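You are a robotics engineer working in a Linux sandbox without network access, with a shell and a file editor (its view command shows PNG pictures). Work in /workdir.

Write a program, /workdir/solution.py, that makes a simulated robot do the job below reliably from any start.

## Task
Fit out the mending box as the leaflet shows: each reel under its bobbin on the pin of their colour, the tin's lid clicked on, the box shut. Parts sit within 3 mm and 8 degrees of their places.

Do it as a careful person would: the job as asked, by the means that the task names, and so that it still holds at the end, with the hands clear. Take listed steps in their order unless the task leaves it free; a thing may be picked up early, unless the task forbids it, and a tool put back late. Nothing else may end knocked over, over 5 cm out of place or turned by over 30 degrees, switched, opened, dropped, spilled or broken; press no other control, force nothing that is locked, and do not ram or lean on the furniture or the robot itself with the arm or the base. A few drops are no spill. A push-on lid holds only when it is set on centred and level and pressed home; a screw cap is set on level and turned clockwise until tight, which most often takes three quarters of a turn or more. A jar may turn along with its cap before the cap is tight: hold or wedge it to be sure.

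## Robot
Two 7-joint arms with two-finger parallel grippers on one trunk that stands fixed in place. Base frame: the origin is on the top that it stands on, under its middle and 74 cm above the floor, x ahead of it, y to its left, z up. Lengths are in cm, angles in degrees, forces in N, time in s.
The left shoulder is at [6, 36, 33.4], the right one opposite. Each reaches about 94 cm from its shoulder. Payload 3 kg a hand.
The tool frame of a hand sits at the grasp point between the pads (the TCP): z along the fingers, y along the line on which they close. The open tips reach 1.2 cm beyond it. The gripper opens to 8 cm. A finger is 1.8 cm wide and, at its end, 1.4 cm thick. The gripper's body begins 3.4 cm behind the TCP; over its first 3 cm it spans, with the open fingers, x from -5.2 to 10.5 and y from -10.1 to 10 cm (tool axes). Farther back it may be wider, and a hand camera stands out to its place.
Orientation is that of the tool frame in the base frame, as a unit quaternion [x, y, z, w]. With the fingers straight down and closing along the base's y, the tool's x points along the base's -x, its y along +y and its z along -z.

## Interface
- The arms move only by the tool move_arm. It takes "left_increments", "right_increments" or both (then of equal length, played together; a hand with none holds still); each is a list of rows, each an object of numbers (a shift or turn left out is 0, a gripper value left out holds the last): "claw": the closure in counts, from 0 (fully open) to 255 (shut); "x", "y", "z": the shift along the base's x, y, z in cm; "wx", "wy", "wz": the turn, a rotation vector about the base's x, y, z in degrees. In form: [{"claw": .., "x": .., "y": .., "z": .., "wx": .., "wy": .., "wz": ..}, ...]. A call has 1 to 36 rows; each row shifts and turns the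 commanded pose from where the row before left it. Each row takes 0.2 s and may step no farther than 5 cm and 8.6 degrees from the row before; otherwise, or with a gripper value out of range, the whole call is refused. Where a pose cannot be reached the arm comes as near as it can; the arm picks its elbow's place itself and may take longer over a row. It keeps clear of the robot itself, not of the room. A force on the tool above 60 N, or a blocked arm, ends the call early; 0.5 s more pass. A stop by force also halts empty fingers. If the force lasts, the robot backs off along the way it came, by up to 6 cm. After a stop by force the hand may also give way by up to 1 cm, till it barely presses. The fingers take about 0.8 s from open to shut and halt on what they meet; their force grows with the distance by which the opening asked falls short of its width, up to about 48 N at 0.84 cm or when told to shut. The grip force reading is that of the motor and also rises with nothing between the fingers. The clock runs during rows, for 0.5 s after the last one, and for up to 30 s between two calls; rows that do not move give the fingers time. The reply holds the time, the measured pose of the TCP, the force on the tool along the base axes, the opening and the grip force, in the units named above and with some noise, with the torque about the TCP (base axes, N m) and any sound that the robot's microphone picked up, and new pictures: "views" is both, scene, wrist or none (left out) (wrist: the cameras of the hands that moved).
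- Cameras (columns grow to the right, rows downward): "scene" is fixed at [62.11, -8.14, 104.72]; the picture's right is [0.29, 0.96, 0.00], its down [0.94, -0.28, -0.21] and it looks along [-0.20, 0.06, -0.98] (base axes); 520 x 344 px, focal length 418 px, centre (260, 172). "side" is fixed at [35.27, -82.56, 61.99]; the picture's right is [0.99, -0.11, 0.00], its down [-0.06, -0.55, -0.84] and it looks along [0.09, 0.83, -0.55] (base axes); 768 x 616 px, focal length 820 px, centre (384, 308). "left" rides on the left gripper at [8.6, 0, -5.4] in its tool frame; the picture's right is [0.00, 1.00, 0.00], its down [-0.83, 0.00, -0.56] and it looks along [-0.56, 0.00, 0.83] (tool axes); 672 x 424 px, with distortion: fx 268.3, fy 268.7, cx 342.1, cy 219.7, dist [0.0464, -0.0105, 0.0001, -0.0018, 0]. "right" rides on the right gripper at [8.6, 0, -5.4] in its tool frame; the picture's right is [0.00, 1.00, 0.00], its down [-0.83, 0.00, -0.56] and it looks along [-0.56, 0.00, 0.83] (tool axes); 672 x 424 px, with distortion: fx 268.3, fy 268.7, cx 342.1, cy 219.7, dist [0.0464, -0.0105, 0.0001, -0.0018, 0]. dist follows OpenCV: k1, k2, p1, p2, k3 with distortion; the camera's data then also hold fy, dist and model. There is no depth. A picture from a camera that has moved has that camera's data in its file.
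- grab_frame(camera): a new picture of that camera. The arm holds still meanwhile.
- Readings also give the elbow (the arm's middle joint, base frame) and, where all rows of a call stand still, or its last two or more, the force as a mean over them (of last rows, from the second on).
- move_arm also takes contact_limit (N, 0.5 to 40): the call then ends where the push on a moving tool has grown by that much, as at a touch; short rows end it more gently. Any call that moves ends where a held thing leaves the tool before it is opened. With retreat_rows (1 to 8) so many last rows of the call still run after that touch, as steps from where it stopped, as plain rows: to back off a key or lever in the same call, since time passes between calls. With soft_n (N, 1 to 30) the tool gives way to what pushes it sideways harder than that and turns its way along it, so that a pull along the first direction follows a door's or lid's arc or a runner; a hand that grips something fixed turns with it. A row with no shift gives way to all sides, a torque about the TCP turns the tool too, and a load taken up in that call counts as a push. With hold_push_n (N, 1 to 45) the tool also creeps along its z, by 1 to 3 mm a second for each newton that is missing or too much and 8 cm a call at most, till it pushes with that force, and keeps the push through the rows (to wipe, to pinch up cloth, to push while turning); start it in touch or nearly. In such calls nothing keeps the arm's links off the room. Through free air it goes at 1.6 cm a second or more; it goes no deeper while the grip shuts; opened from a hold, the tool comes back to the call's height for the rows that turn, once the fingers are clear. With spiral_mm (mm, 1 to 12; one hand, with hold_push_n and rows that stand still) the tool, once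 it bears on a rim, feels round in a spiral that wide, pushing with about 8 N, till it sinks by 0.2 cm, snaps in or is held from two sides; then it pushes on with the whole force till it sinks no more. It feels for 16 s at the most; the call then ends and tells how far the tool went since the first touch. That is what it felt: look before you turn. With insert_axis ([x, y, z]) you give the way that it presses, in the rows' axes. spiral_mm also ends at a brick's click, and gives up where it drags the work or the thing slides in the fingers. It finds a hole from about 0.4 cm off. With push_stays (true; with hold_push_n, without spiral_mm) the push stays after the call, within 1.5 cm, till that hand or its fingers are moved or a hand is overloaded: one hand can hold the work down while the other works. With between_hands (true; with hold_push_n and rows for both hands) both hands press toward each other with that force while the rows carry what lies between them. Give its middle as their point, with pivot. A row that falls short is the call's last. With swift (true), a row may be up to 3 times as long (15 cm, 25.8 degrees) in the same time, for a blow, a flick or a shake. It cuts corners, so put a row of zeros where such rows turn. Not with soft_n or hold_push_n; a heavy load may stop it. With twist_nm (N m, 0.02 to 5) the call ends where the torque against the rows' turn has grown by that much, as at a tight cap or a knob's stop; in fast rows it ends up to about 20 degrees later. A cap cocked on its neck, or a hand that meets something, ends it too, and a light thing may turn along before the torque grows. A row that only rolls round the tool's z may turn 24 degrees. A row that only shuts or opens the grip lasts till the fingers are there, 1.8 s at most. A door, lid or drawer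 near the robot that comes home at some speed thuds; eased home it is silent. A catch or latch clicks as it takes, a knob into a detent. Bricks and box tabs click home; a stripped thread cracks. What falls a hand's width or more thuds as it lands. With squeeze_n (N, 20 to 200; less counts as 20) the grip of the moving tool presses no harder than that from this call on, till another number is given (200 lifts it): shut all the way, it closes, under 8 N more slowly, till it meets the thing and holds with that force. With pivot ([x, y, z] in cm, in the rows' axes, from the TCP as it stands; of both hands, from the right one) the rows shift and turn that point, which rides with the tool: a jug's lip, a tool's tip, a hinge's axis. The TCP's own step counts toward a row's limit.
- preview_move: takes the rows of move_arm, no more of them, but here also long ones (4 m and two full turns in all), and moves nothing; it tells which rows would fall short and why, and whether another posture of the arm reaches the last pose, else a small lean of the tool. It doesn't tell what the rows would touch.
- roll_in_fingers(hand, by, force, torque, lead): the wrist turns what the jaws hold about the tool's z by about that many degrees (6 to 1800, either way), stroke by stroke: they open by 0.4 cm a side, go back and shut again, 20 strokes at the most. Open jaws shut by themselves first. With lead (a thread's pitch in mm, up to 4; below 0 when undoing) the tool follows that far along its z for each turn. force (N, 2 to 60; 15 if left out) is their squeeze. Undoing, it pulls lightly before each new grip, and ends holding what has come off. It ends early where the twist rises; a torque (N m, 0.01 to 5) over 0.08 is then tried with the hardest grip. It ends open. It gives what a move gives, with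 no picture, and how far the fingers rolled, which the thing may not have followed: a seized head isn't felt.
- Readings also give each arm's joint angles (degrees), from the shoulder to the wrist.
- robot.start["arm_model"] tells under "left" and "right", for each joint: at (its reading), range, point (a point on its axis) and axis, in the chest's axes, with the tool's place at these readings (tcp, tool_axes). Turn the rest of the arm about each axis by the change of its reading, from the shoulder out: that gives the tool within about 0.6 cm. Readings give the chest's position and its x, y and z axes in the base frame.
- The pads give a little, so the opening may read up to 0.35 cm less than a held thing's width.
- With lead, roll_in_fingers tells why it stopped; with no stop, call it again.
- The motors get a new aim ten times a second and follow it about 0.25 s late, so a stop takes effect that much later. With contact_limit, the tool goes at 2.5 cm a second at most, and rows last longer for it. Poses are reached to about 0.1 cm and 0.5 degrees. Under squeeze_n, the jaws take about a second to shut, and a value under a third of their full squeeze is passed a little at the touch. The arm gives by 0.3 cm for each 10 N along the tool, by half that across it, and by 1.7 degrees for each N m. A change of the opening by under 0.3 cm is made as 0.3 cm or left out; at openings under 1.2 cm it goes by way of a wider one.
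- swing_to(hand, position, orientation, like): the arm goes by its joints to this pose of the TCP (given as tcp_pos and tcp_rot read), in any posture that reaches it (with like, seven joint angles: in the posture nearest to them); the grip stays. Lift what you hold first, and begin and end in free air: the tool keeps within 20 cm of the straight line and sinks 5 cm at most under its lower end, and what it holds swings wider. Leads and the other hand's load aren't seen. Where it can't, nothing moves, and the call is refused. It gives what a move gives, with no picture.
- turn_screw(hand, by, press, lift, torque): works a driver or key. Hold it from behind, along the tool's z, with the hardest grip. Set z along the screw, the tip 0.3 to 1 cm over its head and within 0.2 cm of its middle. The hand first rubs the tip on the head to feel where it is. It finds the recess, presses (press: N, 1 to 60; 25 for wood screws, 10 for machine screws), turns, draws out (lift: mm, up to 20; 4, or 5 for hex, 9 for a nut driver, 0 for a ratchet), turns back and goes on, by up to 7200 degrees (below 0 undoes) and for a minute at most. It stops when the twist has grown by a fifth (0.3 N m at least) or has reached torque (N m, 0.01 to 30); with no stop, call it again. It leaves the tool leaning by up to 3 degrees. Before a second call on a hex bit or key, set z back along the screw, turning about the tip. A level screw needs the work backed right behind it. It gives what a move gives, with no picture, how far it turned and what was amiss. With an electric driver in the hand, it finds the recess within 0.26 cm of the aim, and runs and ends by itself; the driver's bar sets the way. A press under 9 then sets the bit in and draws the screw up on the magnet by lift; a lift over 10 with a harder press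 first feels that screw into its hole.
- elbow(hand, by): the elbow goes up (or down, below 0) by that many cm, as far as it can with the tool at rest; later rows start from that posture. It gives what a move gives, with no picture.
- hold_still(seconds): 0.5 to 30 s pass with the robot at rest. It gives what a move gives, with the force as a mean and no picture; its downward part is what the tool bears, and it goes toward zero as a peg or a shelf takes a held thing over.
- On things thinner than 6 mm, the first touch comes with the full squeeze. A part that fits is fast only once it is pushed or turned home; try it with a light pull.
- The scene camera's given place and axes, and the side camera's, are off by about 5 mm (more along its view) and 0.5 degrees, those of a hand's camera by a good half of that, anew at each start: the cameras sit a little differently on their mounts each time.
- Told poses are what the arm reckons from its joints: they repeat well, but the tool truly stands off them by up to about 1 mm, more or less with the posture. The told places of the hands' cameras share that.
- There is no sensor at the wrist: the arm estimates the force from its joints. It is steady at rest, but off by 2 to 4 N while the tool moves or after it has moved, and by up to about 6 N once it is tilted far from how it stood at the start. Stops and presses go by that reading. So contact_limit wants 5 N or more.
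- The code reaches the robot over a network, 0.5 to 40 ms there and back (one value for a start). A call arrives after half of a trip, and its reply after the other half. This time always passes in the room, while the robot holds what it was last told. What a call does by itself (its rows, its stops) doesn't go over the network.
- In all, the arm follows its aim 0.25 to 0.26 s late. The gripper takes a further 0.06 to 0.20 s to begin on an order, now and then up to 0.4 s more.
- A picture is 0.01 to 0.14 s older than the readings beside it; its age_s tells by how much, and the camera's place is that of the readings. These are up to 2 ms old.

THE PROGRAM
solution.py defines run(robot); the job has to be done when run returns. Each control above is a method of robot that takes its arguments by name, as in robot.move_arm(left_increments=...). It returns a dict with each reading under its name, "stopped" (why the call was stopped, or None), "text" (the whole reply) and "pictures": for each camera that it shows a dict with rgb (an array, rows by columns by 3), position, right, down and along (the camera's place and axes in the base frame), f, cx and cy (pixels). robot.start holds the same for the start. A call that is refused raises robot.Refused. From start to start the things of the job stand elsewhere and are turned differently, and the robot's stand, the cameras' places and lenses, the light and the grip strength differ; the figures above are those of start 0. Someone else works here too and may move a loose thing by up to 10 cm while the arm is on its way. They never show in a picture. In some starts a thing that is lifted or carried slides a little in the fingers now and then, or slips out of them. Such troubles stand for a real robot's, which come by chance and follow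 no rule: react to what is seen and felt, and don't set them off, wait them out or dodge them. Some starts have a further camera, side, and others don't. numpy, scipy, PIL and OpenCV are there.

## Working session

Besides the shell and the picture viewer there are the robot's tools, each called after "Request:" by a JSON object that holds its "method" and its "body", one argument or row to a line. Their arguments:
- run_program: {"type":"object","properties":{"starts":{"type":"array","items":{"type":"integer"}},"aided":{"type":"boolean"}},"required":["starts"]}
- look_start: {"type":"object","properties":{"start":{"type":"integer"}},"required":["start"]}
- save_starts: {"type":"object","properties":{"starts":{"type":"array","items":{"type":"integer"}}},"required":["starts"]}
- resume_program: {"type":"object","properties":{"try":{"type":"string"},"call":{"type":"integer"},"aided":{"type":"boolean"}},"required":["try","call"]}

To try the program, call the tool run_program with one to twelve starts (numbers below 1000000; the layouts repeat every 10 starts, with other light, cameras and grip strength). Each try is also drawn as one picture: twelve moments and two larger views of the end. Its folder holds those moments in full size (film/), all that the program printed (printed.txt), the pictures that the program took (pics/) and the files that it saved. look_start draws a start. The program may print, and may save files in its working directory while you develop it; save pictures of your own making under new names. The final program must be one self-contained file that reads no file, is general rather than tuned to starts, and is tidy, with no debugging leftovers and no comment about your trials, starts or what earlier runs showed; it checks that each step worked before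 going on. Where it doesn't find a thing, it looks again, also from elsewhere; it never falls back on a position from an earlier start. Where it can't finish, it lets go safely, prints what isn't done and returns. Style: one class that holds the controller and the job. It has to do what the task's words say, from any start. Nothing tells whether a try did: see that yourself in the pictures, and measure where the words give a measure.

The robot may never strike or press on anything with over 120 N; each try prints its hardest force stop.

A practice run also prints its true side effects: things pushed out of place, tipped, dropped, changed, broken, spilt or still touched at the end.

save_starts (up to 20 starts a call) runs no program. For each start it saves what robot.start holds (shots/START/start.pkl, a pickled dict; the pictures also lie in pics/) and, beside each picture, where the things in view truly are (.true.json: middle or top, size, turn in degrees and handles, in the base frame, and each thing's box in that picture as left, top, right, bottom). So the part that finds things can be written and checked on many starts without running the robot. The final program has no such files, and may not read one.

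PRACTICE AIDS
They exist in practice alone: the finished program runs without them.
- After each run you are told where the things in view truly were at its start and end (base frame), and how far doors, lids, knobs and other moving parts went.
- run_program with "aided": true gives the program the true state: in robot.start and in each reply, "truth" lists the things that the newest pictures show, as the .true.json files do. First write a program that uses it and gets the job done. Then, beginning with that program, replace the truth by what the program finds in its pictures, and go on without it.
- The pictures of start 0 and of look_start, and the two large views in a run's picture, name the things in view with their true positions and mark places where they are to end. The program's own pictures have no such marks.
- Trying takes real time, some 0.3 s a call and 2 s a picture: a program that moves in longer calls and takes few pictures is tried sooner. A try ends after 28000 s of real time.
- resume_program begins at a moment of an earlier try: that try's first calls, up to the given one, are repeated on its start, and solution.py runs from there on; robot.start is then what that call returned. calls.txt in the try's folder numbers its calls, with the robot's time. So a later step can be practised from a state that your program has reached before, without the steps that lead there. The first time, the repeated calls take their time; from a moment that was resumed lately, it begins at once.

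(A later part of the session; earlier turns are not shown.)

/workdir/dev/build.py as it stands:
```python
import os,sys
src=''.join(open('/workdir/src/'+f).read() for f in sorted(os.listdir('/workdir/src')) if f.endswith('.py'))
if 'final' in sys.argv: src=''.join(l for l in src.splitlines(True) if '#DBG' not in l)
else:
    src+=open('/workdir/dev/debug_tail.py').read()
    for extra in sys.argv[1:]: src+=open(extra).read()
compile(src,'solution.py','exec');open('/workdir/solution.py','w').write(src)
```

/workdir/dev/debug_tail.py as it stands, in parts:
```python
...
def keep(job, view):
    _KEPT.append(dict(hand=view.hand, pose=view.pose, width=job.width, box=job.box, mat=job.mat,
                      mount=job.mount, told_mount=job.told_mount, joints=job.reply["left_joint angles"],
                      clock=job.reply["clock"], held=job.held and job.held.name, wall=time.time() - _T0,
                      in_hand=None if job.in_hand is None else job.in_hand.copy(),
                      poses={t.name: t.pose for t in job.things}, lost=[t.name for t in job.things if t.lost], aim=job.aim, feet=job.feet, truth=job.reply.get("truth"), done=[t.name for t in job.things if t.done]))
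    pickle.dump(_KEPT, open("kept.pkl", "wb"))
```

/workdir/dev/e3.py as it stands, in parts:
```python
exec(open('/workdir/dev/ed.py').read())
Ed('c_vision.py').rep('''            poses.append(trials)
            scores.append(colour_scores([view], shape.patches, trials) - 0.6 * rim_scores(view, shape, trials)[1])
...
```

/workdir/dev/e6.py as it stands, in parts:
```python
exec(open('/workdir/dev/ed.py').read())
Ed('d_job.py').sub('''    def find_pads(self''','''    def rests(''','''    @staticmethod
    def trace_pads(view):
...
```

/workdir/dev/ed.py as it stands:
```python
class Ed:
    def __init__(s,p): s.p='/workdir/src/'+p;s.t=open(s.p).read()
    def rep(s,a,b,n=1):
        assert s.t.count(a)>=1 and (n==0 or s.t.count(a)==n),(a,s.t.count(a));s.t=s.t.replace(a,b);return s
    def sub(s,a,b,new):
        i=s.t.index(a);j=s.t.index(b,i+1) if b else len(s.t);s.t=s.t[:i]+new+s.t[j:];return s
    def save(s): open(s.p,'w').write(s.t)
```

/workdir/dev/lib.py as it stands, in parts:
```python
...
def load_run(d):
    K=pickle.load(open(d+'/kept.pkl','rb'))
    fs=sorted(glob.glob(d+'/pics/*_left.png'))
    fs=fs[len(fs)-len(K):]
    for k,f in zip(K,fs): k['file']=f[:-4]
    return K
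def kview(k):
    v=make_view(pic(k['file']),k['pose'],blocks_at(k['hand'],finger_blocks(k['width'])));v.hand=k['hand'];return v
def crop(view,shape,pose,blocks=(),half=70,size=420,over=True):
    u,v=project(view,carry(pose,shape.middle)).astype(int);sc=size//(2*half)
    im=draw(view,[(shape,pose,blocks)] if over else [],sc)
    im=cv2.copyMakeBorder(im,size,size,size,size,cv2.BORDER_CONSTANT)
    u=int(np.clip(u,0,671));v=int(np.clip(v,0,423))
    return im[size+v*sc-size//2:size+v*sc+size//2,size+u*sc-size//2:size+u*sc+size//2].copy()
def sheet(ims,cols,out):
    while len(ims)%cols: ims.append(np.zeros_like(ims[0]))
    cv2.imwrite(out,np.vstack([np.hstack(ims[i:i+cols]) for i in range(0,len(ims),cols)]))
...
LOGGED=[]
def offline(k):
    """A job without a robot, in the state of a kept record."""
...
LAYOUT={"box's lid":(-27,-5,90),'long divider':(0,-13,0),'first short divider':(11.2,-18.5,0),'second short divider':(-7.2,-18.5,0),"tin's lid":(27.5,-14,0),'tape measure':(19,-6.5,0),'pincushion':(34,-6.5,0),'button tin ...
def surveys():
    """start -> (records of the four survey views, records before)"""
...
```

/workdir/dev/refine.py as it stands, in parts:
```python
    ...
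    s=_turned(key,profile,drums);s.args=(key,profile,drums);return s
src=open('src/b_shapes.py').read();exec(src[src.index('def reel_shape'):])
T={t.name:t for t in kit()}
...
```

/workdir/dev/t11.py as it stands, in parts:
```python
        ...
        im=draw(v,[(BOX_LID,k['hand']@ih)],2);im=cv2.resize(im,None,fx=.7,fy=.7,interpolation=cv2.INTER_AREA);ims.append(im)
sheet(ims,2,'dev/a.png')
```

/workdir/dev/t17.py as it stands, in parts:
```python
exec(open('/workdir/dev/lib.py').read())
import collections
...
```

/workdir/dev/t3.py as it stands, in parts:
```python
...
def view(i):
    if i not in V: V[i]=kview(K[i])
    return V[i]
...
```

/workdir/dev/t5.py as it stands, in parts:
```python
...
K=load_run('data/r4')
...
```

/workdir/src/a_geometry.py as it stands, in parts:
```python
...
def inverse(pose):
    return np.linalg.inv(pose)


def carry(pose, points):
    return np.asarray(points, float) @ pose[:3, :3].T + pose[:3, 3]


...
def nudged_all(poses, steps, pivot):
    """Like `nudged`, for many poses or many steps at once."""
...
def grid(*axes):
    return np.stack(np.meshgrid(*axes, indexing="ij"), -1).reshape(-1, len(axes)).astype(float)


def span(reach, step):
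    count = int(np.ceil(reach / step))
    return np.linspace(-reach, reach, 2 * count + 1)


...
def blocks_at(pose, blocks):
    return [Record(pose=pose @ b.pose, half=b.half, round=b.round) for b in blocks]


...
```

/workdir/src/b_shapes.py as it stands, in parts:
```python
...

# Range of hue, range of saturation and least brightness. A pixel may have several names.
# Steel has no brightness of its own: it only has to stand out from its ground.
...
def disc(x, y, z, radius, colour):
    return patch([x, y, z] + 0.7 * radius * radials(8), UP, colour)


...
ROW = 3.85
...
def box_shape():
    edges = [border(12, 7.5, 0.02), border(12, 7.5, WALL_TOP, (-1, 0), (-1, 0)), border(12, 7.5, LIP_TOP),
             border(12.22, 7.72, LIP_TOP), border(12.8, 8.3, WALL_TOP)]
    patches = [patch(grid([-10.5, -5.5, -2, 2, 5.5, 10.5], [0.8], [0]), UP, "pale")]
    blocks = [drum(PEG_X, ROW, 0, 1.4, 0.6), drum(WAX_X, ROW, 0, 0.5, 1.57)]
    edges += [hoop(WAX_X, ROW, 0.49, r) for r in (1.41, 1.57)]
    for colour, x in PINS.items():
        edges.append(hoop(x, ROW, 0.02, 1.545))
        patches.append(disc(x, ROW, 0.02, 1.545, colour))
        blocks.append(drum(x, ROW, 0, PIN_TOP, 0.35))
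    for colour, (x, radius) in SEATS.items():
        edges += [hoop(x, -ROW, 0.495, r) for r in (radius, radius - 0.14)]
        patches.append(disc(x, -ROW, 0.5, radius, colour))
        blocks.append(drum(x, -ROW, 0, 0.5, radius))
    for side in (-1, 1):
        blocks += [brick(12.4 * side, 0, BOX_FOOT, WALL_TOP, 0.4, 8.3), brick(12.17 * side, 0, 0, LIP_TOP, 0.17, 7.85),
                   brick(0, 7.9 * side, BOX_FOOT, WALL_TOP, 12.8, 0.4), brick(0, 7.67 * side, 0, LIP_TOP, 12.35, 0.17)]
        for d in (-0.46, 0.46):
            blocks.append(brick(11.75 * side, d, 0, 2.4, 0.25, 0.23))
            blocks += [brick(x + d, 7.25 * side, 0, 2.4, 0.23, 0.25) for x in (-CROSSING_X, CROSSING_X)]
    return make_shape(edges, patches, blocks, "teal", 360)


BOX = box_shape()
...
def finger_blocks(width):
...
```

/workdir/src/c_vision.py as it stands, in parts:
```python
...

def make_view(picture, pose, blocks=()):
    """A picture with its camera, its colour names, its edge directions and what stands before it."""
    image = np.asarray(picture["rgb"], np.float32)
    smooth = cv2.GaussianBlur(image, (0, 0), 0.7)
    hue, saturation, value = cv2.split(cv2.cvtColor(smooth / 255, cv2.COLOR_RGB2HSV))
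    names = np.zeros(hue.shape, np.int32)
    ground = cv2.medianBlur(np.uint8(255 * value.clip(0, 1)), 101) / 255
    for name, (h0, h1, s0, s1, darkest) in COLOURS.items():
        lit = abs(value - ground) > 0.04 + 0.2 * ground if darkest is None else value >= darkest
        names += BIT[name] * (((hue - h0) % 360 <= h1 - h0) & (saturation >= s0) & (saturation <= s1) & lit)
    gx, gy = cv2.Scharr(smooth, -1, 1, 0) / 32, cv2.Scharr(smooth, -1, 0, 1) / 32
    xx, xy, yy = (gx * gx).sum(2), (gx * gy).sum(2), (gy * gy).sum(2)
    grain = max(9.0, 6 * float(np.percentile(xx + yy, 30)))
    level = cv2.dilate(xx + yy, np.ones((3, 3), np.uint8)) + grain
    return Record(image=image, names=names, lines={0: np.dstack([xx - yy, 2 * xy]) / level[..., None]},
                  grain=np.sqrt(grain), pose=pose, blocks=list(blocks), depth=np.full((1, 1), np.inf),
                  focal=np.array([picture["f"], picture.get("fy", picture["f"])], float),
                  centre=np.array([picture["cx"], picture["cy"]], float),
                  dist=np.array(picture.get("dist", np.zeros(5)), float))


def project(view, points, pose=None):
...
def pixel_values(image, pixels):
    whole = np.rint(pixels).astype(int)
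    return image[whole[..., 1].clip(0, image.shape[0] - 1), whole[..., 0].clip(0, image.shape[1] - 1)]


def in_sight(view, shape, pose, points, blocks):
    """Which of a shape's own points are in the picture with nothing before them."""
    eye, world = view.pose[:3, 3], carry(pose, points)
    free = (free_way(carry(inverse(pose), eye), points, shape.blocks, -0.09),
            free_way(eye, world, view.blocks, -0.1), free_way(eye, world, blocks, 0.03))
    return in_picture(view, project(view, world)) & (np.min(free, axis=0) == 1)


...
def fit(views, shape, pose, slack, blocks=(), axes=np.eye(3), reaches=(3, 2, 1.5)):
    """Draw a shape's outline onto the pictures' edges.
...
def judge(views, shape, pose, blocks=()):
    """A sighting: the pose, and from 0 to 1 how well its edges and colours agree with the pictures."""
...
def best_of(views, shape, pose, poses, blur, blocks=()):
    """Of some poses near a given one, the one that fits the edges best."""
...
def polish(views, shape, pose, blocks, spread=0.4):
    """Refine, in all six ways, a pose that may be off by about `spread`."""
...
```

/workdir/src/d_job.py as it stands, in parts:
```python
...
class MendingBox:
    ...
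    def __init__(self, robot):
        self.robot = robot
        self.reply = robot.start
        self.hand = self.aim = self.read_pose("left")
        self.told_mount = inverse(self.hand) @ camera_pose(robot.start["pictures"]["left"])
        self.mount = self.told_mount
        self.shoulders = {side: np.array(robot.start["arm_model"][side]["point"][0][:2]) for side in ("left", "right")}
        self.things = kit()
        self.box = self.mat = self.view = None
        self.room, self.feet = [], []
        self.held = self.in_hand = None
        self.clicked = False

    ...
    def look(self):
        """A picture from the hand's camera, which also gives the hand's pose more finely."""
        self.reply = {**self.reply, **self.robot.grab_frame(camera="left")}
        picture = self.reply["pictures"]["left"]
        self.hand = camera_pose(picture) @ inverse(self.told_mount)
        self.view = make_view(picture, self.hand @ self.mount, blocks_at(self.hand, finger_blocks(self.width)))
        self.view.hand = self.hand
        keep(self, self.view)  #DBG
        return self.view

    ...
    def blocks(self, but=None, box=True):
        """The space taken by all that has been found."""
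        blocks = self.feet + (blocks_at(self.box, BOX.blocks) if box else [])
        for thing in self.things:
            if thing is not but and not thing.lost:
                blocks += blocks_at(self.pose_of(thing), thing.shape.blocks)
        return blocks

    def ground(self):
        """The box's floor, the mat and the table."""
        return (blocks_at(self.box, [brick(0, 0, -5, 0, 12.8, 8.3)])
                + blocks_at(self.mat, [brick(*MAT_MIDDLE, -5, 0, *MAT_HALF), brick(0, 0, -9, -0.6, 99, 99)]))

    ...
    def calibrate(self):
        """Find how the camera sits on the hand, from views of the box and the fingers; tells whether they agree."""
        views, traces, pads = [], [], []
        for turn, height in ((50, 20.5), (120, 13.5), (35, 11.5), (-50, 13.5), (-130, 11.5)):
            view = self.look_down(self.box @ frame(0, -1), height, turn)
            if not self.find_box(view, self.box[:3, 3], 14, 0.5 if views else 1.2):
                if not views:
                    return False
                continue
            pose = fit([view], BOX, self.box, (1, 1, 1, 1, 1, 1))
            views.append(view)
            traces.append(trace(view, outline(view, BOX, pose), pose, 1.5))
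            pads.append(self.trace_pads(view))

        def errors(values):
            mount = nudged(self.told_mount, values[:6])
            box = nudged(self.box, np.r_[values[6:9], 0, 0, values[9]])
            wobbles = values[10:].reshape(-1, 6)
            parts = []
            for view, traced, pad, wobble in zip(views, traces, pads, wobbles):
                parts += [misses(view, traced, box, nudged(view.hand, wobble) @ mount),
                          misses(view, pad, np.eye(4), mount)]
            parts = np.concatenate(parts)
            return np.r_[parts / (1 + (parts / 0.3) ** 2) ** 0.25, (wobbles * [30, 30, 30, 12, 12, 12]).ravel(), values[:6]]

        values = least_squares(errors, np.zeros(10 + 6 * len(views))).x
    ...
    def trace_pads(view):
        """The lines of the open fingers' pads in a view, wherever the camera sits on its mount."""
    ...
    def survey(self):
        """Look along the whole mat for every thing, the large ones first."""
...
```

```bash
cd /workdir; cat > dev/e1.py <<'E'
exec(open('/workdir/dev/ed.py').read())
Ed('b_shapes.py').sub('# Range of hue','BIT = ','''# Range of hue, range of saturation and least brightness, in a picture balanced so that the box's
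# lining has the colour LINING. A pixel may have several names. Aqua is wide enough to hold teal under
# any colour cast. Steel has no brightness of its own: it only has to stand out from its ground.
LINING = np.array([204.0, 196.0, 177.0])
COLOURS = {
    "red": (-22, 16, 0.38, 1, 0.12), "orange": (12, 48, 0.4, 1, 0.25), "yellow": (39, 72, 0.43, 1, 0.2),
    "green": (95, 163, 0.25, 1, 0.1), "teal": (156, 205, 0.2, 1, 0.12), "blue": (200, 245, 0.36, 1, 0.12),
    "purple": (280, 354, 0.22, 1, 0.14), "wood": (18, 72, 0.12, 0.72, 0.18), "cream": (25, 85, 0.1, 0.58, 0.22),
    "brown": (4, 42, 0.25, 1, 0.08), "ply": (20, 55, 0.26, 0.76, 0.15), "pale": (0, 360, 0, 0.42, 0.45),
    "aqua": (135, 212, 0.2, 1, 0.1), "steel": (0, 360, 0, 0.3, None),
}
''').rep('''patches.append(disc(x, -ROW, 0.5, radius, colour))''','''patches.append(disc(x, -ROW, 0.5, radius, colour.replace("teal", "aqua")))''').rep('blocks, "teal", 360)','blocks, "aqua", 360)').save()
Ed('c_vision.py').rep('def make_view(picture, pose, blocks=()):','def make_view(picture, pose, blocks=(), gains=1):').rep('cv2.cvtColor(smooth / 255, cv2','cv2.cvtColor(np.float32(gains * smooth / 255), cv2').save()
Ed('d_job.py').rep('''        self.mount = self.told_mount
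''','''        self.mount, self.gains = self.told_mount, np.ones(3)
''').rep('''        self.view = make_view(picture, self.hand @ self.mount, blocks_at(self.hand, finger_blocks(self.width)))
''','''        fingers = blocks_at(self.hand, finger_blocks(self.width))
        self.view = make_view(picture, self.hand @ self.mount, fingers, self.gains)
''').rep('''        """Find how the camera sits on the hand, from views of the box and the fingers; tells whether they agree."""
        views, traces, pads = [], [], []
''','''        """Find the camera's colour cast and how it sits on the hand, from views of the box and the fingers.

        Tells whether the views agree.
        """
        views, traces, pads, linings = [], [], [], []
''').rep('''14, 0.5 if views else 1.2):''','''14, *((0.5, 0.25) if views else (1.2, 0.15))):''').rep('''            pads.append(self.trace_pads(view))
''','''            pads.append(self.trace_pads(view))
            floor = grid(span(10, 0.25), span(1, 0.5), [0])
            linings += list(pixel_values(view.image, project(view, carry(pose, floor[in_sight(view, BOX, pose, floor, [])]))))
            if linings:
                self.gains = LINING / np.median(linings, axis=0).clip(30)
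''').save()
E
python3 dev/e1.py; grep -n "mount=job.mount" dev/*.py; sed -i 's/mount=job.mount, /mount=job.mount, gains=job.gains, /' dev/build.py dev/*dbg*.py 2>/dev/null; python3 - <<'E'
s=open('/workdir/dev/lib.py').read()
s=s.replace("finger_blocks(k['width'])));v.hand","finger_blocks(k['width'])),k.get('gains',1));v.hand")
s=s.replace("""    for k,f in zip(K,fs): k['file']=f[:-4]
""","""    for k,f in zip(K,fs): k['file']=f[:-4]
    if 'gains' not in K[0] and len(K)>5:
        L=[]
        for k in K[:5]:
            v=kview(k);v.pose=k['hand']@K[5]['mount'];floor = grid(span(10, 0.25), span(1, 0.5), [0]);pose=K[5]['box']
            L+=list(pixel_values(v.image, project(v, carry(pose, floor[in_sight(v, BOX, pose, floor, [])]))))
        for k in K: k['gains']=LINING/np.median(L,axis=0)
""")
open('/workdir/dev/lib.py','w').write(s)
E
rm dev/surveys.pkl; cat > dev/t19.py <<'E'
exec(open('/workdir/dev/lib.py').read())
from multiprocessing import Pool
cv2.setNumThreads(1)
S=surveys()
if sys.argv[1:]: S={int(s):S[int(s)] for s in sys.argv[1:]}
def one(s):
    ks=S[s][0];j=offline(ks[0]);j.feet=[];V=iter([kview(k) for k in ks]);j.look=lambda:next(V);j.travel=lambda*a,**k:None
    for t in j.things:t.lost=True
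    LOGGED.clear();t0=time.time();j.survey();bad=[]
    for t in j.things:
        opts=[LAYOUT[n] for n in LAYOUT if n==t.name or 'short' in n and 'short' in t.name]
        if t.lost or min(np.linalg.norm((inverse(j.mat)@t.pose)[:2,3]-o[:2]) for o in opts)>.35: bad.append((t.name,None if t.lost else (inverse(j.mat)@t.pose)[:2,3]))
    V=[kview(k) for k in ks]
    sc={t.name:judge(V,t.shape,t.pose,j.blocks(but=t)) for t in j.things if not t.lost}
    return s,bad,{n:(x.edges,x.colours) for n,x in sc.items()},time.time()-t0,list(LOGGED)
with Pool(2) as p: R=p.map(one,list(S),1)
for s,bad,sc,t,L in R:
    if bad or len(R)<4: print(s,bad);print('\n'.join(l[:170] for l in L if 'divider' in l or any(b[0] in l for b in bad)))
for n in LAYOUT:
    v=np.array([(*r[2][n],r[0]) for r in R if n in r[2]]);print('%-22s e %.2f (%d) %.2f  c %.2f (%d) %.2f'%(n,v[:,0].min(),v[v[:,0].argmin(),2],np.median(v[:,0]),v[:,1].min(),v[v[:,1].argmin(),2],np.median(v[:,1])))
print(len(R),np.mean([r[3] for r in R]))
E
OMP_NUM_THREADS=1 OPENBLAS_NUM_THREADS=1 timeout 570 python3 dev/t19.py 34 38 43
```

```text
dev/debug_tail.py:35:                      mount=job.mount, told_mount=job.told_mount, joints=job.reply["left_joint angles"],
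34 []
  spot long divider e0.49 c1.00 n597 [ -0.05 -13.03   0.01] yaw -0 [0.33, 0.32]
  spot first short divider e0.60 c1.00 n323 [ 11.15 -18.58  -0.02] yaw -0 [0.51, 0.5]
  spot second short divider e0.52 c0.99 n447 [ -7.27 -18.49  -0.01] yaw -0 []
38 []
  spot long divider e0.60 c1.00 n616 [ -0.04 -12.98   0.01] yaw -0 [0.38, 0.34]
  spot first short divider e0.62 c1.00 n326 [ 11.18 -18.51   0.  ] yaw -0 [0.61, 0.61]
  spot second short divider e0.62 c0.99 n467 [ -7.23 -18.48   0.  ] yaw -0 []
43 []
  spot long divider e0.53 c1.00 n627 [ -0.05 -13.04   0.02] yaw -0 [0.3]
  spot first short divider e0.59 c1.00 n332 [ 11.16 -18.56   0.01] yaw 0 [0.51, 0.49]
  spot second short divider e0.52 c0.99 n470 [ -7.24 -18.54   0.02] yaw -0 []
box's lid              e 0.67 (43) 0.73  c 1.00 (38) 1.00
long divider           e 0.51 (34) 0.56  c 1.00 (34) 1.00
first short divider    e 0.60 (34) 0.61  c 1.00 (38) 1.00
second short divider   e 0.53 (43) 0.53  c 0.99 (43) 0.99
tin's lid              e 0.69 (43) 0.71  c 1.00 (38) 1.00
tape measure           e 0.69 (34) 0.72  c 1.00 (43) 1.00
pincushion             e 0.57 (43) 0.59  c 0.92 (34) 0.93
button tin             e 0.50 (43) 0.53  c 1.00 (34) 1.00
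red reel               e 0.69 (34) 0.71  c 0.99 (43) 1.00
yellow reel            e 0.61 (34) 0.68  c 1.00 (38) 1.00
green reel             e 0.71 (43) 0.72  c 0.99 (38) 0.99
blue reel              e 0.70 (34) 0.70  c 1.00 (38) 1.00
wax cake               e 0.67 (43) 0.74  c 1.00 (43) 1.00
thimble                e 0.48 (34) 0.48  c 1.00 (43) 1.00
red bobbin             e 0.59 (38) 0.64  c 0.96 (43) 0.97
yellow bobbin          e 0.69 (43) 0.71  c 0.97 (38) 0.97
green bobbin           e 0.59 (34) 0.60  c 0.96 (34) 0.97
blue bobbin            e 0.66 (34) 0.66  c 0.96 (43) 0.96
3 27.951173782348633
```

```bash
cd /workdir; cat >> dev/t19.py <<'E'
m=sorted((float(l.split()[3][1:])*float(l.split()[4][1:])-max(eval(l[l.rindex('['):])+[0]),r[0]) for r in R for l in r[4] if 'spot long' in l);print([(round(a,2),b) for a,b in m[:8]])
E
(OMP_NUM_THREADS=1 OPENBLAS_NUM_THREADS=1 python3 dev/t19.py > dev/t19.out 2>&1 &) ; awk '/== blue reel/{p=1} /TROUBLE/{if(p){print;exit}} p' runs/016_start36/log.txt | cut -c1-200
```

```text
[v47] == blue reel 222.10
[v47]   grasp worth 4.53 drawback 0.00 open 3.90 tilt 0.00 in hand 0.00 [0. 0. 3.]
[v48]   locate e0.68 c1.00 [0.02 0.02 0.01] yaw -0.0 axis [0. 0.] still 0.67
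[v49]   low 156 e0.61 c1.00 [0.02 0.01 0.01] yaw -0.0 axis [0. 0.]
[v49]     settle [ 0.03 -0.02 -0.05] [-0.07 -0.01 -0.23]
[v49]   gripped 2.47 25.00 [-0.03  0.   -2.95]
[v50]   in hand e0.58 c1.00 [-0.03  0.   -2.95] yaw -130.0 axis [ 0. -0.] | e0.63 c1.00 [-0.01  0.01 -2.95] yaw -130.0 axis [ 0.2 -0. ]
[v50]   place yaw 178.09 4.04
[v51]   in hand e0.15 c0.90 [-0.01  0.   -2.95] yaw -130.0 axis [ 0.2 -0. ]
[v51]   track box 492 e0.55 c0.61 [-0.14 -0.03  0.01] yaw -0.1 axis [0. 0.]
[v52]   in hand e0.10 c0.97 [-0.01  0.   -2.95] yaw -130.0 axis [ 0.2 -0. ]
[v52]     settle [ 0.01  0.03 -0.  ] [0.44 0.   0.11]
[v52]   NOTE 238.80 {'stopped in row 8 (left hand)': 'the force on the tool changed by as much'} [2.2, -0.1, 3.0]
[v52]   inserted [-0.04  0.06  4.  ] [2.2, -0.1, 3.0] 2.39
[v53]   in hand e0.10 c0.99 [-0.01  0.   -2.95] yaw -130.0 axis [ 0.2 -0. ]
[v53]   place yaw 178.16 4.06
[v54]   in hand e0.12 c0.99 [-0.01 -0.   -2.95] yaw -130.0 axis [ 0.2 -0. ]
[v54]   track box 480 e0.53 c0.61 [-0.56 -0.02  0.01] yaw 0.4 axis [0. 0.]
[v55]   in hand e0.10 c0.99 [-0.   -0.   -2.95] yaw -130.0 axis [ 0.2 -0. ]
[v55]     settle [0.06 0.02 0.08] [0.03 0.05 0.01]
[v55]     settle [-0.06  0.01 -0.02] [-0.05 -0.01 -0.01]
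[v55]     settle [ 0.04  0.04 -0.04] [-0.05 -0.01 -0.01]
[v55]   NOTE 245.50 {'stopped in row 5 (left hand)': 'the force on the tool changed by as much'} [1.6, 0.4, 2.2]
[v55]   inserted [-0.1  -0.02  4.69] [1.6, 0.4, 2.2] 2.39
[v56]   in hand e0.08 c0.99 [-0.   -0.01 -2.95] yaw -130.0 axis [ 0.2 -0. ]
[v56]   place yaw 177.78 4.08
[v57]   in hand e0.08 c0.99 [-0.   -0.01 -2.95] yaw -130.0 axis [ 0.2 -0. ]
[v57]   track box 494 e0.55 c0.61 [-0.02  0.02 -0.  ] yaw 0.1 axis [0. 0.]
[v58]   in hand e0.09 c0.99 [-0.   -0.01 -2.95] yaw -130.0 axis [ 0.2 -0. ]
[v58]     settle [-0.05  0.11  0.04] [ 0.09 -0.06  0.12]
[v58]     settle [ 0.06 -0.    0.05] [-0.08 -0.12  0.13]
[v58]     settle [-0.04 -0.01 -0.06] [-0.08 -0.12 -0.38]
[v58]   NOTE 251.50 {'stopped in row 4 (left hand)': 'the force on the tool changed by as much'} [0.6, 1.4, 1.0]
[v58]   inserted [-0.11  0.04  4.83] [0.6, 1.4, 1.0] 2.39
[v59]   in hand e0.09 c0.99 [-0.   -0.02 -2.95] yaw -130.0 axis [ 0.2 -0. ]
[v59]   place yaw 177.72 4.11
[v60]   in hand e0.09 c0.99 [-0.01 -0.02 -2.95] yaw -130.0 axis [ 0.2 -0. ]
[v60]   track box 502 e0.54 c0.61 [-0.05  0.03 -0.01] yaw 0.1 axis [0. 0.]
[v61]   in hand e0.08 c0.99 [-0.01 -0.02 -2.95] yaw -130.0 axis [ 0.2 -0. ]
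[v61]     settle [-0.04 -0.03  0.1 ] [ 0.17 -0.25  0.26]
[v61]     settle [-0.01  0.02  0.02] [-0.44  0.25  0.24]
[v61]   NOTE 257.40 {'stopped in row 7 (left hand)': 'the force on the tool changed by as much'} [1.3, -0.3, 2.3]
[v61]   inserted [-0.09  0.04  4.23] [1.3, -0.3, 2.3] 2.39
[v62]   in hand e0.12 c0.97 [-0.01 -0.02 -2.95] yaw -130.0 axis [ 0.2 -0. ]
[v62]   place yaw 177.62 4.10
[v63]   in hand e0.12 c0.99 [-0.01 -0.02 -2.95] yaw -130.0 axis [ 0.2 -0. ]
[v63]   track box 498 e0.52 c0.61 [-0.13  0.02  0.02] yaw 0.1 axis [0. 0.]
[v64]   in hand e0.11 c0.99 [-0.01 -0.02 -2.95] yaw -130.0 axis [ 0.2 -0. ]
[v64]     settle [ 0.06 -0.    0.01] [ 0.14  0.09 -0.18]
[v64]   NOTE 263.00 {'stopped in row 6 (left hand)': 'the force on the tool changed by as much'} [-0.2, -0.5, -0.2]
[v64]   inserted [-0.09  0.03  4.49] [-0.2, -0.5, -0.2] 2.39
[v65]   in hand e0.11 c0.99 [-0.02 -0.02 -2.95] yaw -130.0 axis [ 0.2 -0. ]
[v65]   place yaw 177.49 4.12
[v66]   in hand e0.13 c0.99 [-0.02 -0.02 -2.95] yaw -130.0 axis [ 0.2 -0. ]
[v66]   track box 506 e0.46 c0.56 [-0.04 -0.05 -0.  ] yaw 0.2 axis [0. 0.]
[v67]   in hand e0.14 c0.99 [-0.02 -0.03 -2.95] yaw -130.0 axis [ 0.2 -0. ]
[v67]     settle [-0.02 -0.04  0.08] [ 0.2  -0.23  0.34]
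[v67]   NOTE 268.50 {'stopped in row 8 (left hand)': 'the force on the tool changed by as much'} [-1.2, 0.2, 1.0]
[v67]   inserted [-0.08 -0.05  4.02] [-1.2, 0.2, 1.0] 2.39
[v68]   in hand e0.10 c0.97 [-0.02 -0.02 -2.95] yaw -130.0 axis [ 0.2 -0. ]
[v68] TROUBLE it did not go into its place
```

```bash
cd /workdir; cat > dev/t20.py <<'E'
exec(open('/workdir/dev/lib.py').read())
K=load_run('runs/016_start36');ims=[]
for i in (50,51,52,54):
    k=K[i];j=offline(k);t=j.T[k['held']];v=kview(k);ih=K[51]['in_hand']
    ims.append(crop(v,t.shape,v.hand@ih,half=100,size=400))
    j.held=t;j.in_hand=ih;blocks=j.blocks(but=t);pose=v.hand@ih
    poses=v.hand@nudged_all(np.eye(4),grid(span(1.5,.1),[0],span(1.5,.1),[0],span(30,2),[0]),np.zeros(3))@ih
    st=best_of([v],t.shape,pose,poses,.8,blocks);s=judge([v],t.shape,fit([v],t.shape,st,(0.2, 0.05, 0.2, 0.3, 3, 0),blocks,v.hand[:3,:3]),blocks)
    d=inverse(v.hand)@s.pose;print(i,s.edges,d[:3,3],np.degrees(d[:2,2]))
    s=polish([v],t.shape,pose,blocks,.6);d=inverse(v.hand)@s.pose;print('   ',s.edges,d[:3,3],np.degrees(d[:2,2]))
sheet(ims,4,'dev/a.png')
E
python3 dev/t20.py; grep -H SLID runs/01[0-6]_start*/log.txt | cut -c6-190 | head -40
```

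```text
50 0.6154893886073216 [-0.01  0.01 -2.96] [ 0.7  -0.05]
    0.6213874818346471 [-0.01  0.01 -2.97] [ 0.73 -0.07]
51 0.6154236580803116 [-1.09 -0.01 -3.66] [17.92  0.02]
    0.276507065266918 [-0.51  0.05 -2.91] [ 6.22 -2.97]
52 0.5983443566667674 [-1.67 -0.   -3.44] [29.38 -0.03]
    0.20487517250231688 [ 0.14 -0.13 -2.93] [3.06 3.72]
54 0.4898880535777069 [-1.83 -0.   -3.16] [26.9   0.03]
    0.1862763877806914 [-0.19 -0.15 -2.95] [6.35 1.57]
012_start21/log.txt:[v123]   in hand e0.33 c0.94 [ 0.02 -0.   -1.33] yaw 110.0 axis [-0. -0.] | SLID e0.69 c0.94 [ 0.03 -0.   -1.25] yaw 110.0 axis [ 0.2 -0. ]
012_start23/log.txt:[v133]   in hand e0.41 c1.00 [-0.02 -0.01 -4.74] yaw -90.2 axis [-0.2  0.1] | SLID e0.54 c1.00 [-0.47 -0.05 -4.61] yaw -90.1 axis [1.9 0.3]
012_start23/log.txt:[v135]   in hand e0.41 c0.99 [-0.47 -0.06 -4.61] yaw -90.1 axis [2.2 0.3] | SLID e0.52 c0.99 [-0.55 -0.04 -4.65] yaw -90.0 axis [3.9 0.4]
012_start24/log.txt:[v102]   in hand e0.34 c0.84 [-0.07 -0.01 -1.92] yaw 90.0 axis [0. 0.] | SLID e0.44 c0.86 [-0.19 -0.01 -1.89] yaw 90.0 axis [2.9 0.1]
012_start25/log.txt:[v78]   in hand e0.42 c0.95 [-0.01 -0.   -1.4 ] yaw 90.0 axis [-0.3  0. ] | SLID e0.55 c0.95 [ 0.48 -0.   -1.68] yaw 90.0 axis [-4.5  0. ]
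012_start25/log.txt:[v85]   in hand e0.46 c0.96 [ 0.   -0.01 -1.39] yaw 90.0 axis [ 0.1 -0. ] | SLID e0.58 c0.99 [ 0.5  -0.01 -1.69] yaw 90.0 axis [-4. -0.]
012_start30/log.txt:[v93]   in hand e0.13 c0.36 [-0.06  0.   -1.93] yaw 100.0 axis [-0.  -0.1] | SLID e0.42 c0.36 [-0.13  0.01 -2.23] yaw 100.0 axis [ 1.2 -0. ]
012_start30/log.txt:[v102]   in hand e0.31 c0.75 [-0.07 -0.   -1.93] yaw 100.0 axis [-0.1 -0. ] | SLID e0.48 c0.73 [-0.14  0.   -1.91] yaw 100.0 axis [ 2.4 -0. ]
013_start27/log.txt:[v15]   in hand e0.34 c0.98 [ 0.05 -0.03 -4.81] yaw -89.8 axis [-0.   0.5] | SLID e0.51 c0.98 [-0.11 -0.04 -4.77] yaw -89.5 axis [2.  0.5]
015_start0/log.txt:[v222]   in hand e0.22 c0.92 [-0.22  0.01 -1.48] yaw 60.0 axis [0.3 0. ] | SLID e0.50 c0.97 [ 0.17  0.   -1.97] yaw 60.0 axis [0.6 0.1]
015_start0/log.txt:[v231]   in hand e0.65 c1.00 [-0.02 -0.01 -4.75] yaw -90.0 axis [0.1 0.1] | SLID e0.65 c1.00 [-0.02 -0.01 -4.75] yaw -90.0 axis [0.1 0.1]
015_start0/log.txt:[v232]   in hand e0.63 c0.98 [-0.02 -0.01 -4.75] yaw -90.0 axis [0.1 0.1] | SLID e0.63 c0.98 [-0.02 -0.01 -4.75] yaw -90.1 axis [0.1 0.1]
015_start0/log.txt:[v233]   in hand e0.56 c1.00 [-0.01 -0.01 -4.75] yaw -90.2 axis [0.1 0.1] | SLID e0.67 c1.00 [ 0.01 -0.01 -4.75] yaw -90.1 axis [-0.2  0.1]
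015_start1/log.txt:[v112]   in hand e0.11 c0.53 [ 0.21  0.01 -1.41] yaw 50.0 axis [0.2 0. ] | SLID e0.62 c0.96 [ 0.46  0.01 -1.84] yaw 50.0 axis [-1.6  0. ]
015_start2/log.txt:[v165]   in hand e0.20 c0.08 [-0.05 -0.   -1.77] yaw 80.0 axis [-0.  0.] | SLID e0.40 c0.07 [ 0.1   0.01 -1.71] yaw 80.0 axis [-6.7  0. ]
015_start2/log.txt:[v241]   in hand e0.00 c0.23 [ 0.01  0.01 -1.92] yaw 80.0 axis [-0.1  0.1] | SLID e0.36 c0.17 [-0.08  0.   -2.14] yaw 80.0 axis [0.9 0.1]
015_start3/log.txt:[v148]   in hand e0.63 c1.00 [-0.03  0.01 -4.7 ] yaw -90.0 axis [ 0.1 -0.2] | SLID e0.63 c1.00 [-0.03  0.01 -4.69] yaw -90.0 axis [ 0.1 -0.2]
015_start3/log.txt:[v149]   in hand e0.58 c0.98 [-0.03  0.01 -4.69] yaw -90.0 axis [ 0.1 -0.2] | SLID e0.61 c0.98 [-0.03  0.01 -4.69] yaw -90.1 axis [ 0.  -0.2]
015_start3/log.txt:[v150]   in hand e0.62 c0.98 [-0.03  0.01 -4.69] yaw -90.0 axis [ 0.  -0.2] | SLID e0.63 c0.98 [-0.03  0.01 -4.69] yaw -90.0 axis [ 0.1 -0.2]
015_start4/log.txt:[v229]   in hand e0.69 c1.00 [ 0.01  0.01 -4.74] yaw -89.6 axis [ 0.4 -0.2] | SLID e0.69 c1.00 [ 0.01  0.01 -4.74] yaw -89.6 axis [ 0.4 -0.2]
015_start4/log.txt:[v230]   in hand e0.67 c1.00 [ 0.01  0.01 -4.74] yaw -89.6 axis [ 0.4 -0.2] | SLID e0.67 c1.00 [ 0.01  0.01 -4.74] yaw -89.6 axis [ 0.4 -0.2]
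015_start4/log.txt:[v231]   in hand e0.64 c1.00 [ 0.01  0.   -4.74] yaw -89.6 axis [ 0.4 -0.1] | SLID e0.67 c1.00 [-0.    0.   -4.74] yaw -89.7 axis [ 0.5 -0.1]
015_start5/log.txt:[v292]   in hand e0.01 c0.72 [ 0.06 -0.   -1.9 ] yaw 100.0 axis [-0.3 -0. ] | SLID e0.53 c0.80 [-0.07 -0.   -1.98] yaw 100.0 axis [0.7 0. ]
015_start5/log.txt:[v339]   in hand e0.51 c1.00 [ 0.04 -0.01 -4.69] yaw -89.9 axis [-0.2 -0. ] | SLID e0.57 c1.00 [ 0.01 -0.   -4.67] yaw -89.8 axis [-0.3 -0.1]
015_start5/log.txt:[v340]   in hand e0.57 c1.00 [ 0.01 -0.   -4.67] yaw -89.8 axis [-0.3 -0.1] | SLID e0.59 c1.00 [ 0.01  0.   -4.67] yaw -89.8 axis [-0.4 -0.1]
015_start5/log.txt:[v341]   in hand e0.55 c1.00 [ 0.01 -0.   -4.66] yaw -89.8 axis [-0.4 -0.1] | SLID e0.56 c1.00 [ 0.02 -0.   -4.65] yaw -89.8 axis [-0.7 -0.1]
015_start6/log.txt:[v211]   in hand e0.64 c1.00 [-0.   -0.04 -4.77] yaw -90.1 axis [0.  0.5] | SLID e0.64 c1.00 [-0.01 -0.05 -4.76] yaw -90.1 axis [0.  0.5]
015_start6/log.txt:[v212]   in hand e0.66 c1.00 [-0.01 -0.05 -4.76] yaw -90.1 axis [0.  0.5] | SLID e0.66 c1.00 [-0.01 -0.05 -4.76] yaw -90.1 axis [-0.   0.5]
015_start6/log.txt:[v213]   in hand e0.60 c1.00 [ 0.   -0.05 -4.76] yaw -90.1 axis [-0.   0.5] | SLID e0.62 c1.00 [-0.   -0.05 -4.74] yaw -89.7 axis [-0.2  0.5]
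015_start7/log.txt:[v134]   in hand e0.24 c0.87 [ 0.02  0.   -1.86] yaw 100.0 axis [0.3 0. ] | SLID e0.50 c0.81 [ 0.03  0.   -1.78] yaw 100.0 axis [0.4 0. ]
015_start7/log.txt:[v177]   in hand e0.67 c1.00 [ 0.    0.01 -4.77] yaw -90.1 axis [-0. -0.] | SLID e0.67 c1.00 [ 0.    0.01 -4.77] yaw -90.1 axis [-0.  -0.1]
015_start7/log.txt:[v178]   in hand e0.66 c1.00 [ 0.01  0.01 -4.77] yaw -90.1 axis [-0.  -0.1] | SLID e0.65 c1.00 [ 0.01  0.01 -4.77] yaw -90.1 axis [-0.1 -0. ]
015_start7/log.txt:[v179]   in hand e0.68 c1.00 [ 0.    0.01 -4.77] yaw -90.1 axis [-0.1 -0.1] | SLID e0.68 c1.00 [ 0.    0.01 -4.76] yaw -90.1 axis [-0.1 -0.1]
016_start32/log.txt:[v108]   in hand e0.18 c0.47 [-0.03 -0.   -1.89] yaw 100.0 axis [0.  0.1] | SLID e0.54 c0.52 [ 0.09 -0.01 -2.38] yaw 100.0 axis [-1.4  0.1]
016_start32/log.txt:[v132]   in hand e0.66 c1.00 [-0.02 -0.   -4.84] yaw -90.3 axis [-0.  -0.1] | SLID e0.67 c1.00 [-0.03 -0.   -4.83] yaw -90.3 axis [-0. -0.]
016_start32/log.txt:[v133]   in hand e0.65 c0.99 [-0.03 -0.   -4.83] yaw -90.3 axis [-0. -0.] | SLID e0.66 c0.99 [-0.02 -0.   -4.83] yaw -90.3 axis [-0. -0.]
016_start32/log.txt:[v134]   in hand e0.65 c1.00 [-0.02 -0.   -4.83] yaw -90.3 axis [-0.  -0.1] | SLID e0.64 c1.00 [-0.03 -0.   -4.83] yaw -90.3 axis [ 0.  -0.1]
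016_start33/log.txt:[v81]   in hand e0.38 c0.91 [-0.   -0.01 -1.29] yaw 100.0 axis [-0. -0.] | SLID e0.61 c0.91 [ 0.12 -0.   -1.29] yaw 100.0 axis [-0.8 -0. ]
016_start33/log.txt:[v132]   in hand e0.61 c1.00 [-0.06  0.01 -4.8 ] yaw -90.0 axis [ 0.1 -0.2] | SLID e0.61 c1.00 [-0.07  0.01 -4.79] yaw -90.0 axis [ 0.1 -0.2]
016_start33/log.txt:[v133]   in hand e0.62 c0.98 [-0.06  0.01 -4.79] yaw -90.0 axis [ 0.1 -0.1] | SLID e0.61 c0.98 [-0.06  0.01 -4.79] yaw -90.0 axis [ 0.1 -0.1]
```

View /workdir/dev/a.png

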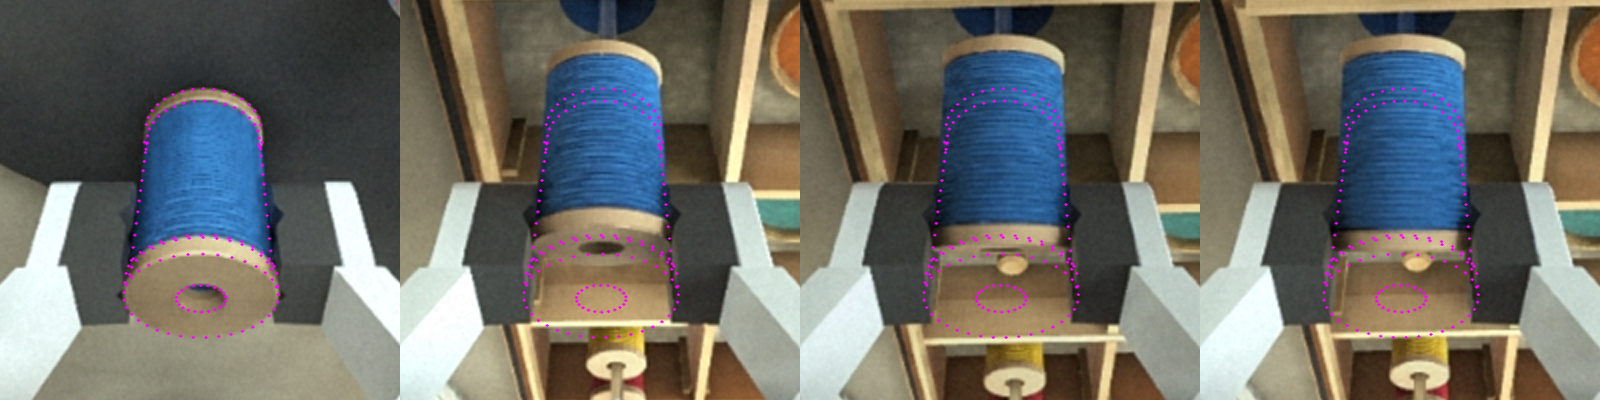

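```bash
cd /workdir; grep -H "in hand e0.[01]\|in hand e-" runs/01[2-6]_start*/log.txt | grep -v "SLID\|016_start36" | cut -c6-120 | awk -F: '{c[$1]++; if(c[$1]<=3) print}' | head -40; cat dev/t19.out
```

```text
012_start20/log.txt:[v95]   in hand e0.00 c0.00 [-0.05 -0.   -1.93] yaw 100.0 axis [ 0. -0.]
012_start21/log.txt:[v95]   in hand e0.00 c0.00 [ 0.02 -0.01 -1.89] yaw 100.0 axis [-0.1  0. ]
012_start22/log.txt:[v95]   in hand e0.00 c0.00 [ 0.03 -0.01 -1.94] yaw 90.0 axis [ 0.1 -0. ]
012_start23/log.txt:[v96]   in hand e0.00 c0.00 [-0.02  0.   -1.83] yaw 100.0 axis [ 0. -0.]
012_start24/log.txt:[v95]   in hand e0.00 c0.00 [-0.15 -0.   -1.82] yaw 90.0 axis [0.2 0. ]
012_start25/log.txt:[v106]   in hand e0.00 c0.00 [ 0.04 -0.01 -1.93] yaw 100.0 axis [0.4 0. ]
012_start26/log.txt:[v11]   in hand e-0.03 c0.79 [ 0.04 -0.   -2.56] yaw 179.9 axis [ 0.1 -0. ]
012_start26/log.txt:[v12]   in hand e0.13 c0.79 [ 0.04 -0.   -2.56] yaw 179.9 axis [ 0.1 -0. ]
012_start26/log.txt:[v14]   in hand e0.12 c0.79 [ 0.04 -0.   -2.56] yaw 179.8 axis [ 0.1 -0. ]
012_start29/log.txt:[v95]   in hand e0.00 c0.00 [-0.05  0.   -1.94] yaw 100.0 axis [ 0.3 -0. ]
012_start30/log.txt:[v95]   in hand e0.00 c0.00 [-0.13  0.01 -2.23] yaw 100.0 axis [ 1.2 -0. ]
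012_start31/log.txt:[v106]   in hand e0.00 c0.00 [-0.07 -0.   -1.84] yaw 100.0 axis [ 0.2 -0. ]
015_start0/log.txt:[v133]   in hand e0.00 c0.00 [-0.01 -0.01 -1.97] yaw 100.0 axis [ 0. -0.]
015_start0/log.txt:[v216]   in hand e0.16 c0.98 [ 0.    0.   -1.47] yaw 60.0 axis [0.3 0. ] | e0.30 c0.99 [-0.23  0
015_start0/log.txt:[v217]   in hand e0.19 c0.97 [-0.23  0.03 -1.48] yaw 60.0 axis [0.3 0. ]
015_start2/log.txt:[v147]   in hand e0.13 c0.00 [-0.09  0.01 -1.82] yaw 130.0 axis [-0.2  0. ]
015_start2/log.txt:[v148]   in hand e0.09 c0.00 [-0.09  0.01 -1.82] yaw 130.0 axis [-0.2  0. ]
015_start3/log.txt:[v111]   in hand e0.00 c0.00 [ 0.01 -0.01 -1.96] yaw 90.0 axis [ 0.1 -0. ]
015_start4/log.txt:[v182]   in hand e0.03 c0.00 [ 0.03  0.   -1.91] yaw -20.0 axis [0.2 0. ] | e0.02 c0.00 [ 0.06  
015_start4/log.txt:[v185]   in hand e0.00 c0.00 [ 0.05  0.02 -1.91] yaw -20.0 axis [ 0.2 -0. ]
015_start4/log.txt:[v192]   in hand e0.00 c0.00 [-0.11 -0.01 -1.9 ] yaw 90.0 axis [0.2 0. ]
015_start5/log.txt:[v294]   in hand e0.00 c0.00 [-0.06 -0.   -1.98] yaw 100.0 axis [0.7 0. ]
015_start6/log.txt:[v132]   in hand e0.16 c1.00 [-0.56 -0.   -1.6 ] yaw 90.0 axis [39.4 -0. ] | e0.47 c1.00 [-0.44 
015_start6/log.txt:[v143]   in hand e0.00 c0.00 [-0.06  0.   -1.88] yaw 50.0 axis [ 0.2 -0. ]
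015_start7/log.txt:[v129]   in hand e0.00 c0.00 [-0.06  0.   -1.94] yaw 100.0 axis [0.2 0. ]
016_start32/log.txt:[v95]   in hand e0.00 c0.00 [-0.08 -0.   -1.88] yaw 100.0 axis [-0.3 -0. ]
016_start32/log.txt:[v107]   in hand e0.10 c0.78 [-0.03 -0.   -1.89] yaw 100.0 axis [0.  0.1]
016_start33/log.txt:[v95]   in hand e0.00 c0.00 [ 0.18 -0.   -1.94] yaw 90.0 axis [ 0.1 -0. ]
016_start34/log.txt:[v108]   in hand e0.00 c0.00 [-0.02 -0.   -1.81] yaw 100.0 axis [-0.  0.]
016_start35/log.txt:[v95]   in hand e0.00 c0.00 [-0.08 -0.   -1.89] yaw 100.0 axis [0.5 0. ]
016_start37/log.txt:[v100]   in hand e0.00 c0.00 [-0.01 -0.   -1.45] yaw -0.0 axis [ 0.2 -0. ] | e0.00 c0.00 [-0.31
016_start37/log.txt:[v120]   in hand e0.00 c0.00 [-0.01  0.   -1.94] yaw 100.0 axis [ 0.1 -0. ]
016_start39/log.txt:[v95]   in hand e0.00 c0.00 [-0.02 -0.01 -1.88] yaw 100.0 axis [ 0.1 -0. ]
016_start40/log.txt:[v95]   in hand e0.00 c0.00 [-0.11 -0.   -1.87] yaw 100.0 axis [0.1 0. ]
016_start41/log.txt:[v95]   in hand e0.00 c0.00 [ 0.    0.   -1.88] yaw 100.0 axis [-0.2  0. ]
016_start42/log.txt:[v95]   in hand e0.00 c0.00 [-0.   -0.01 -1.9 ] yaw 90.0 axis [0.5 0. ]
```

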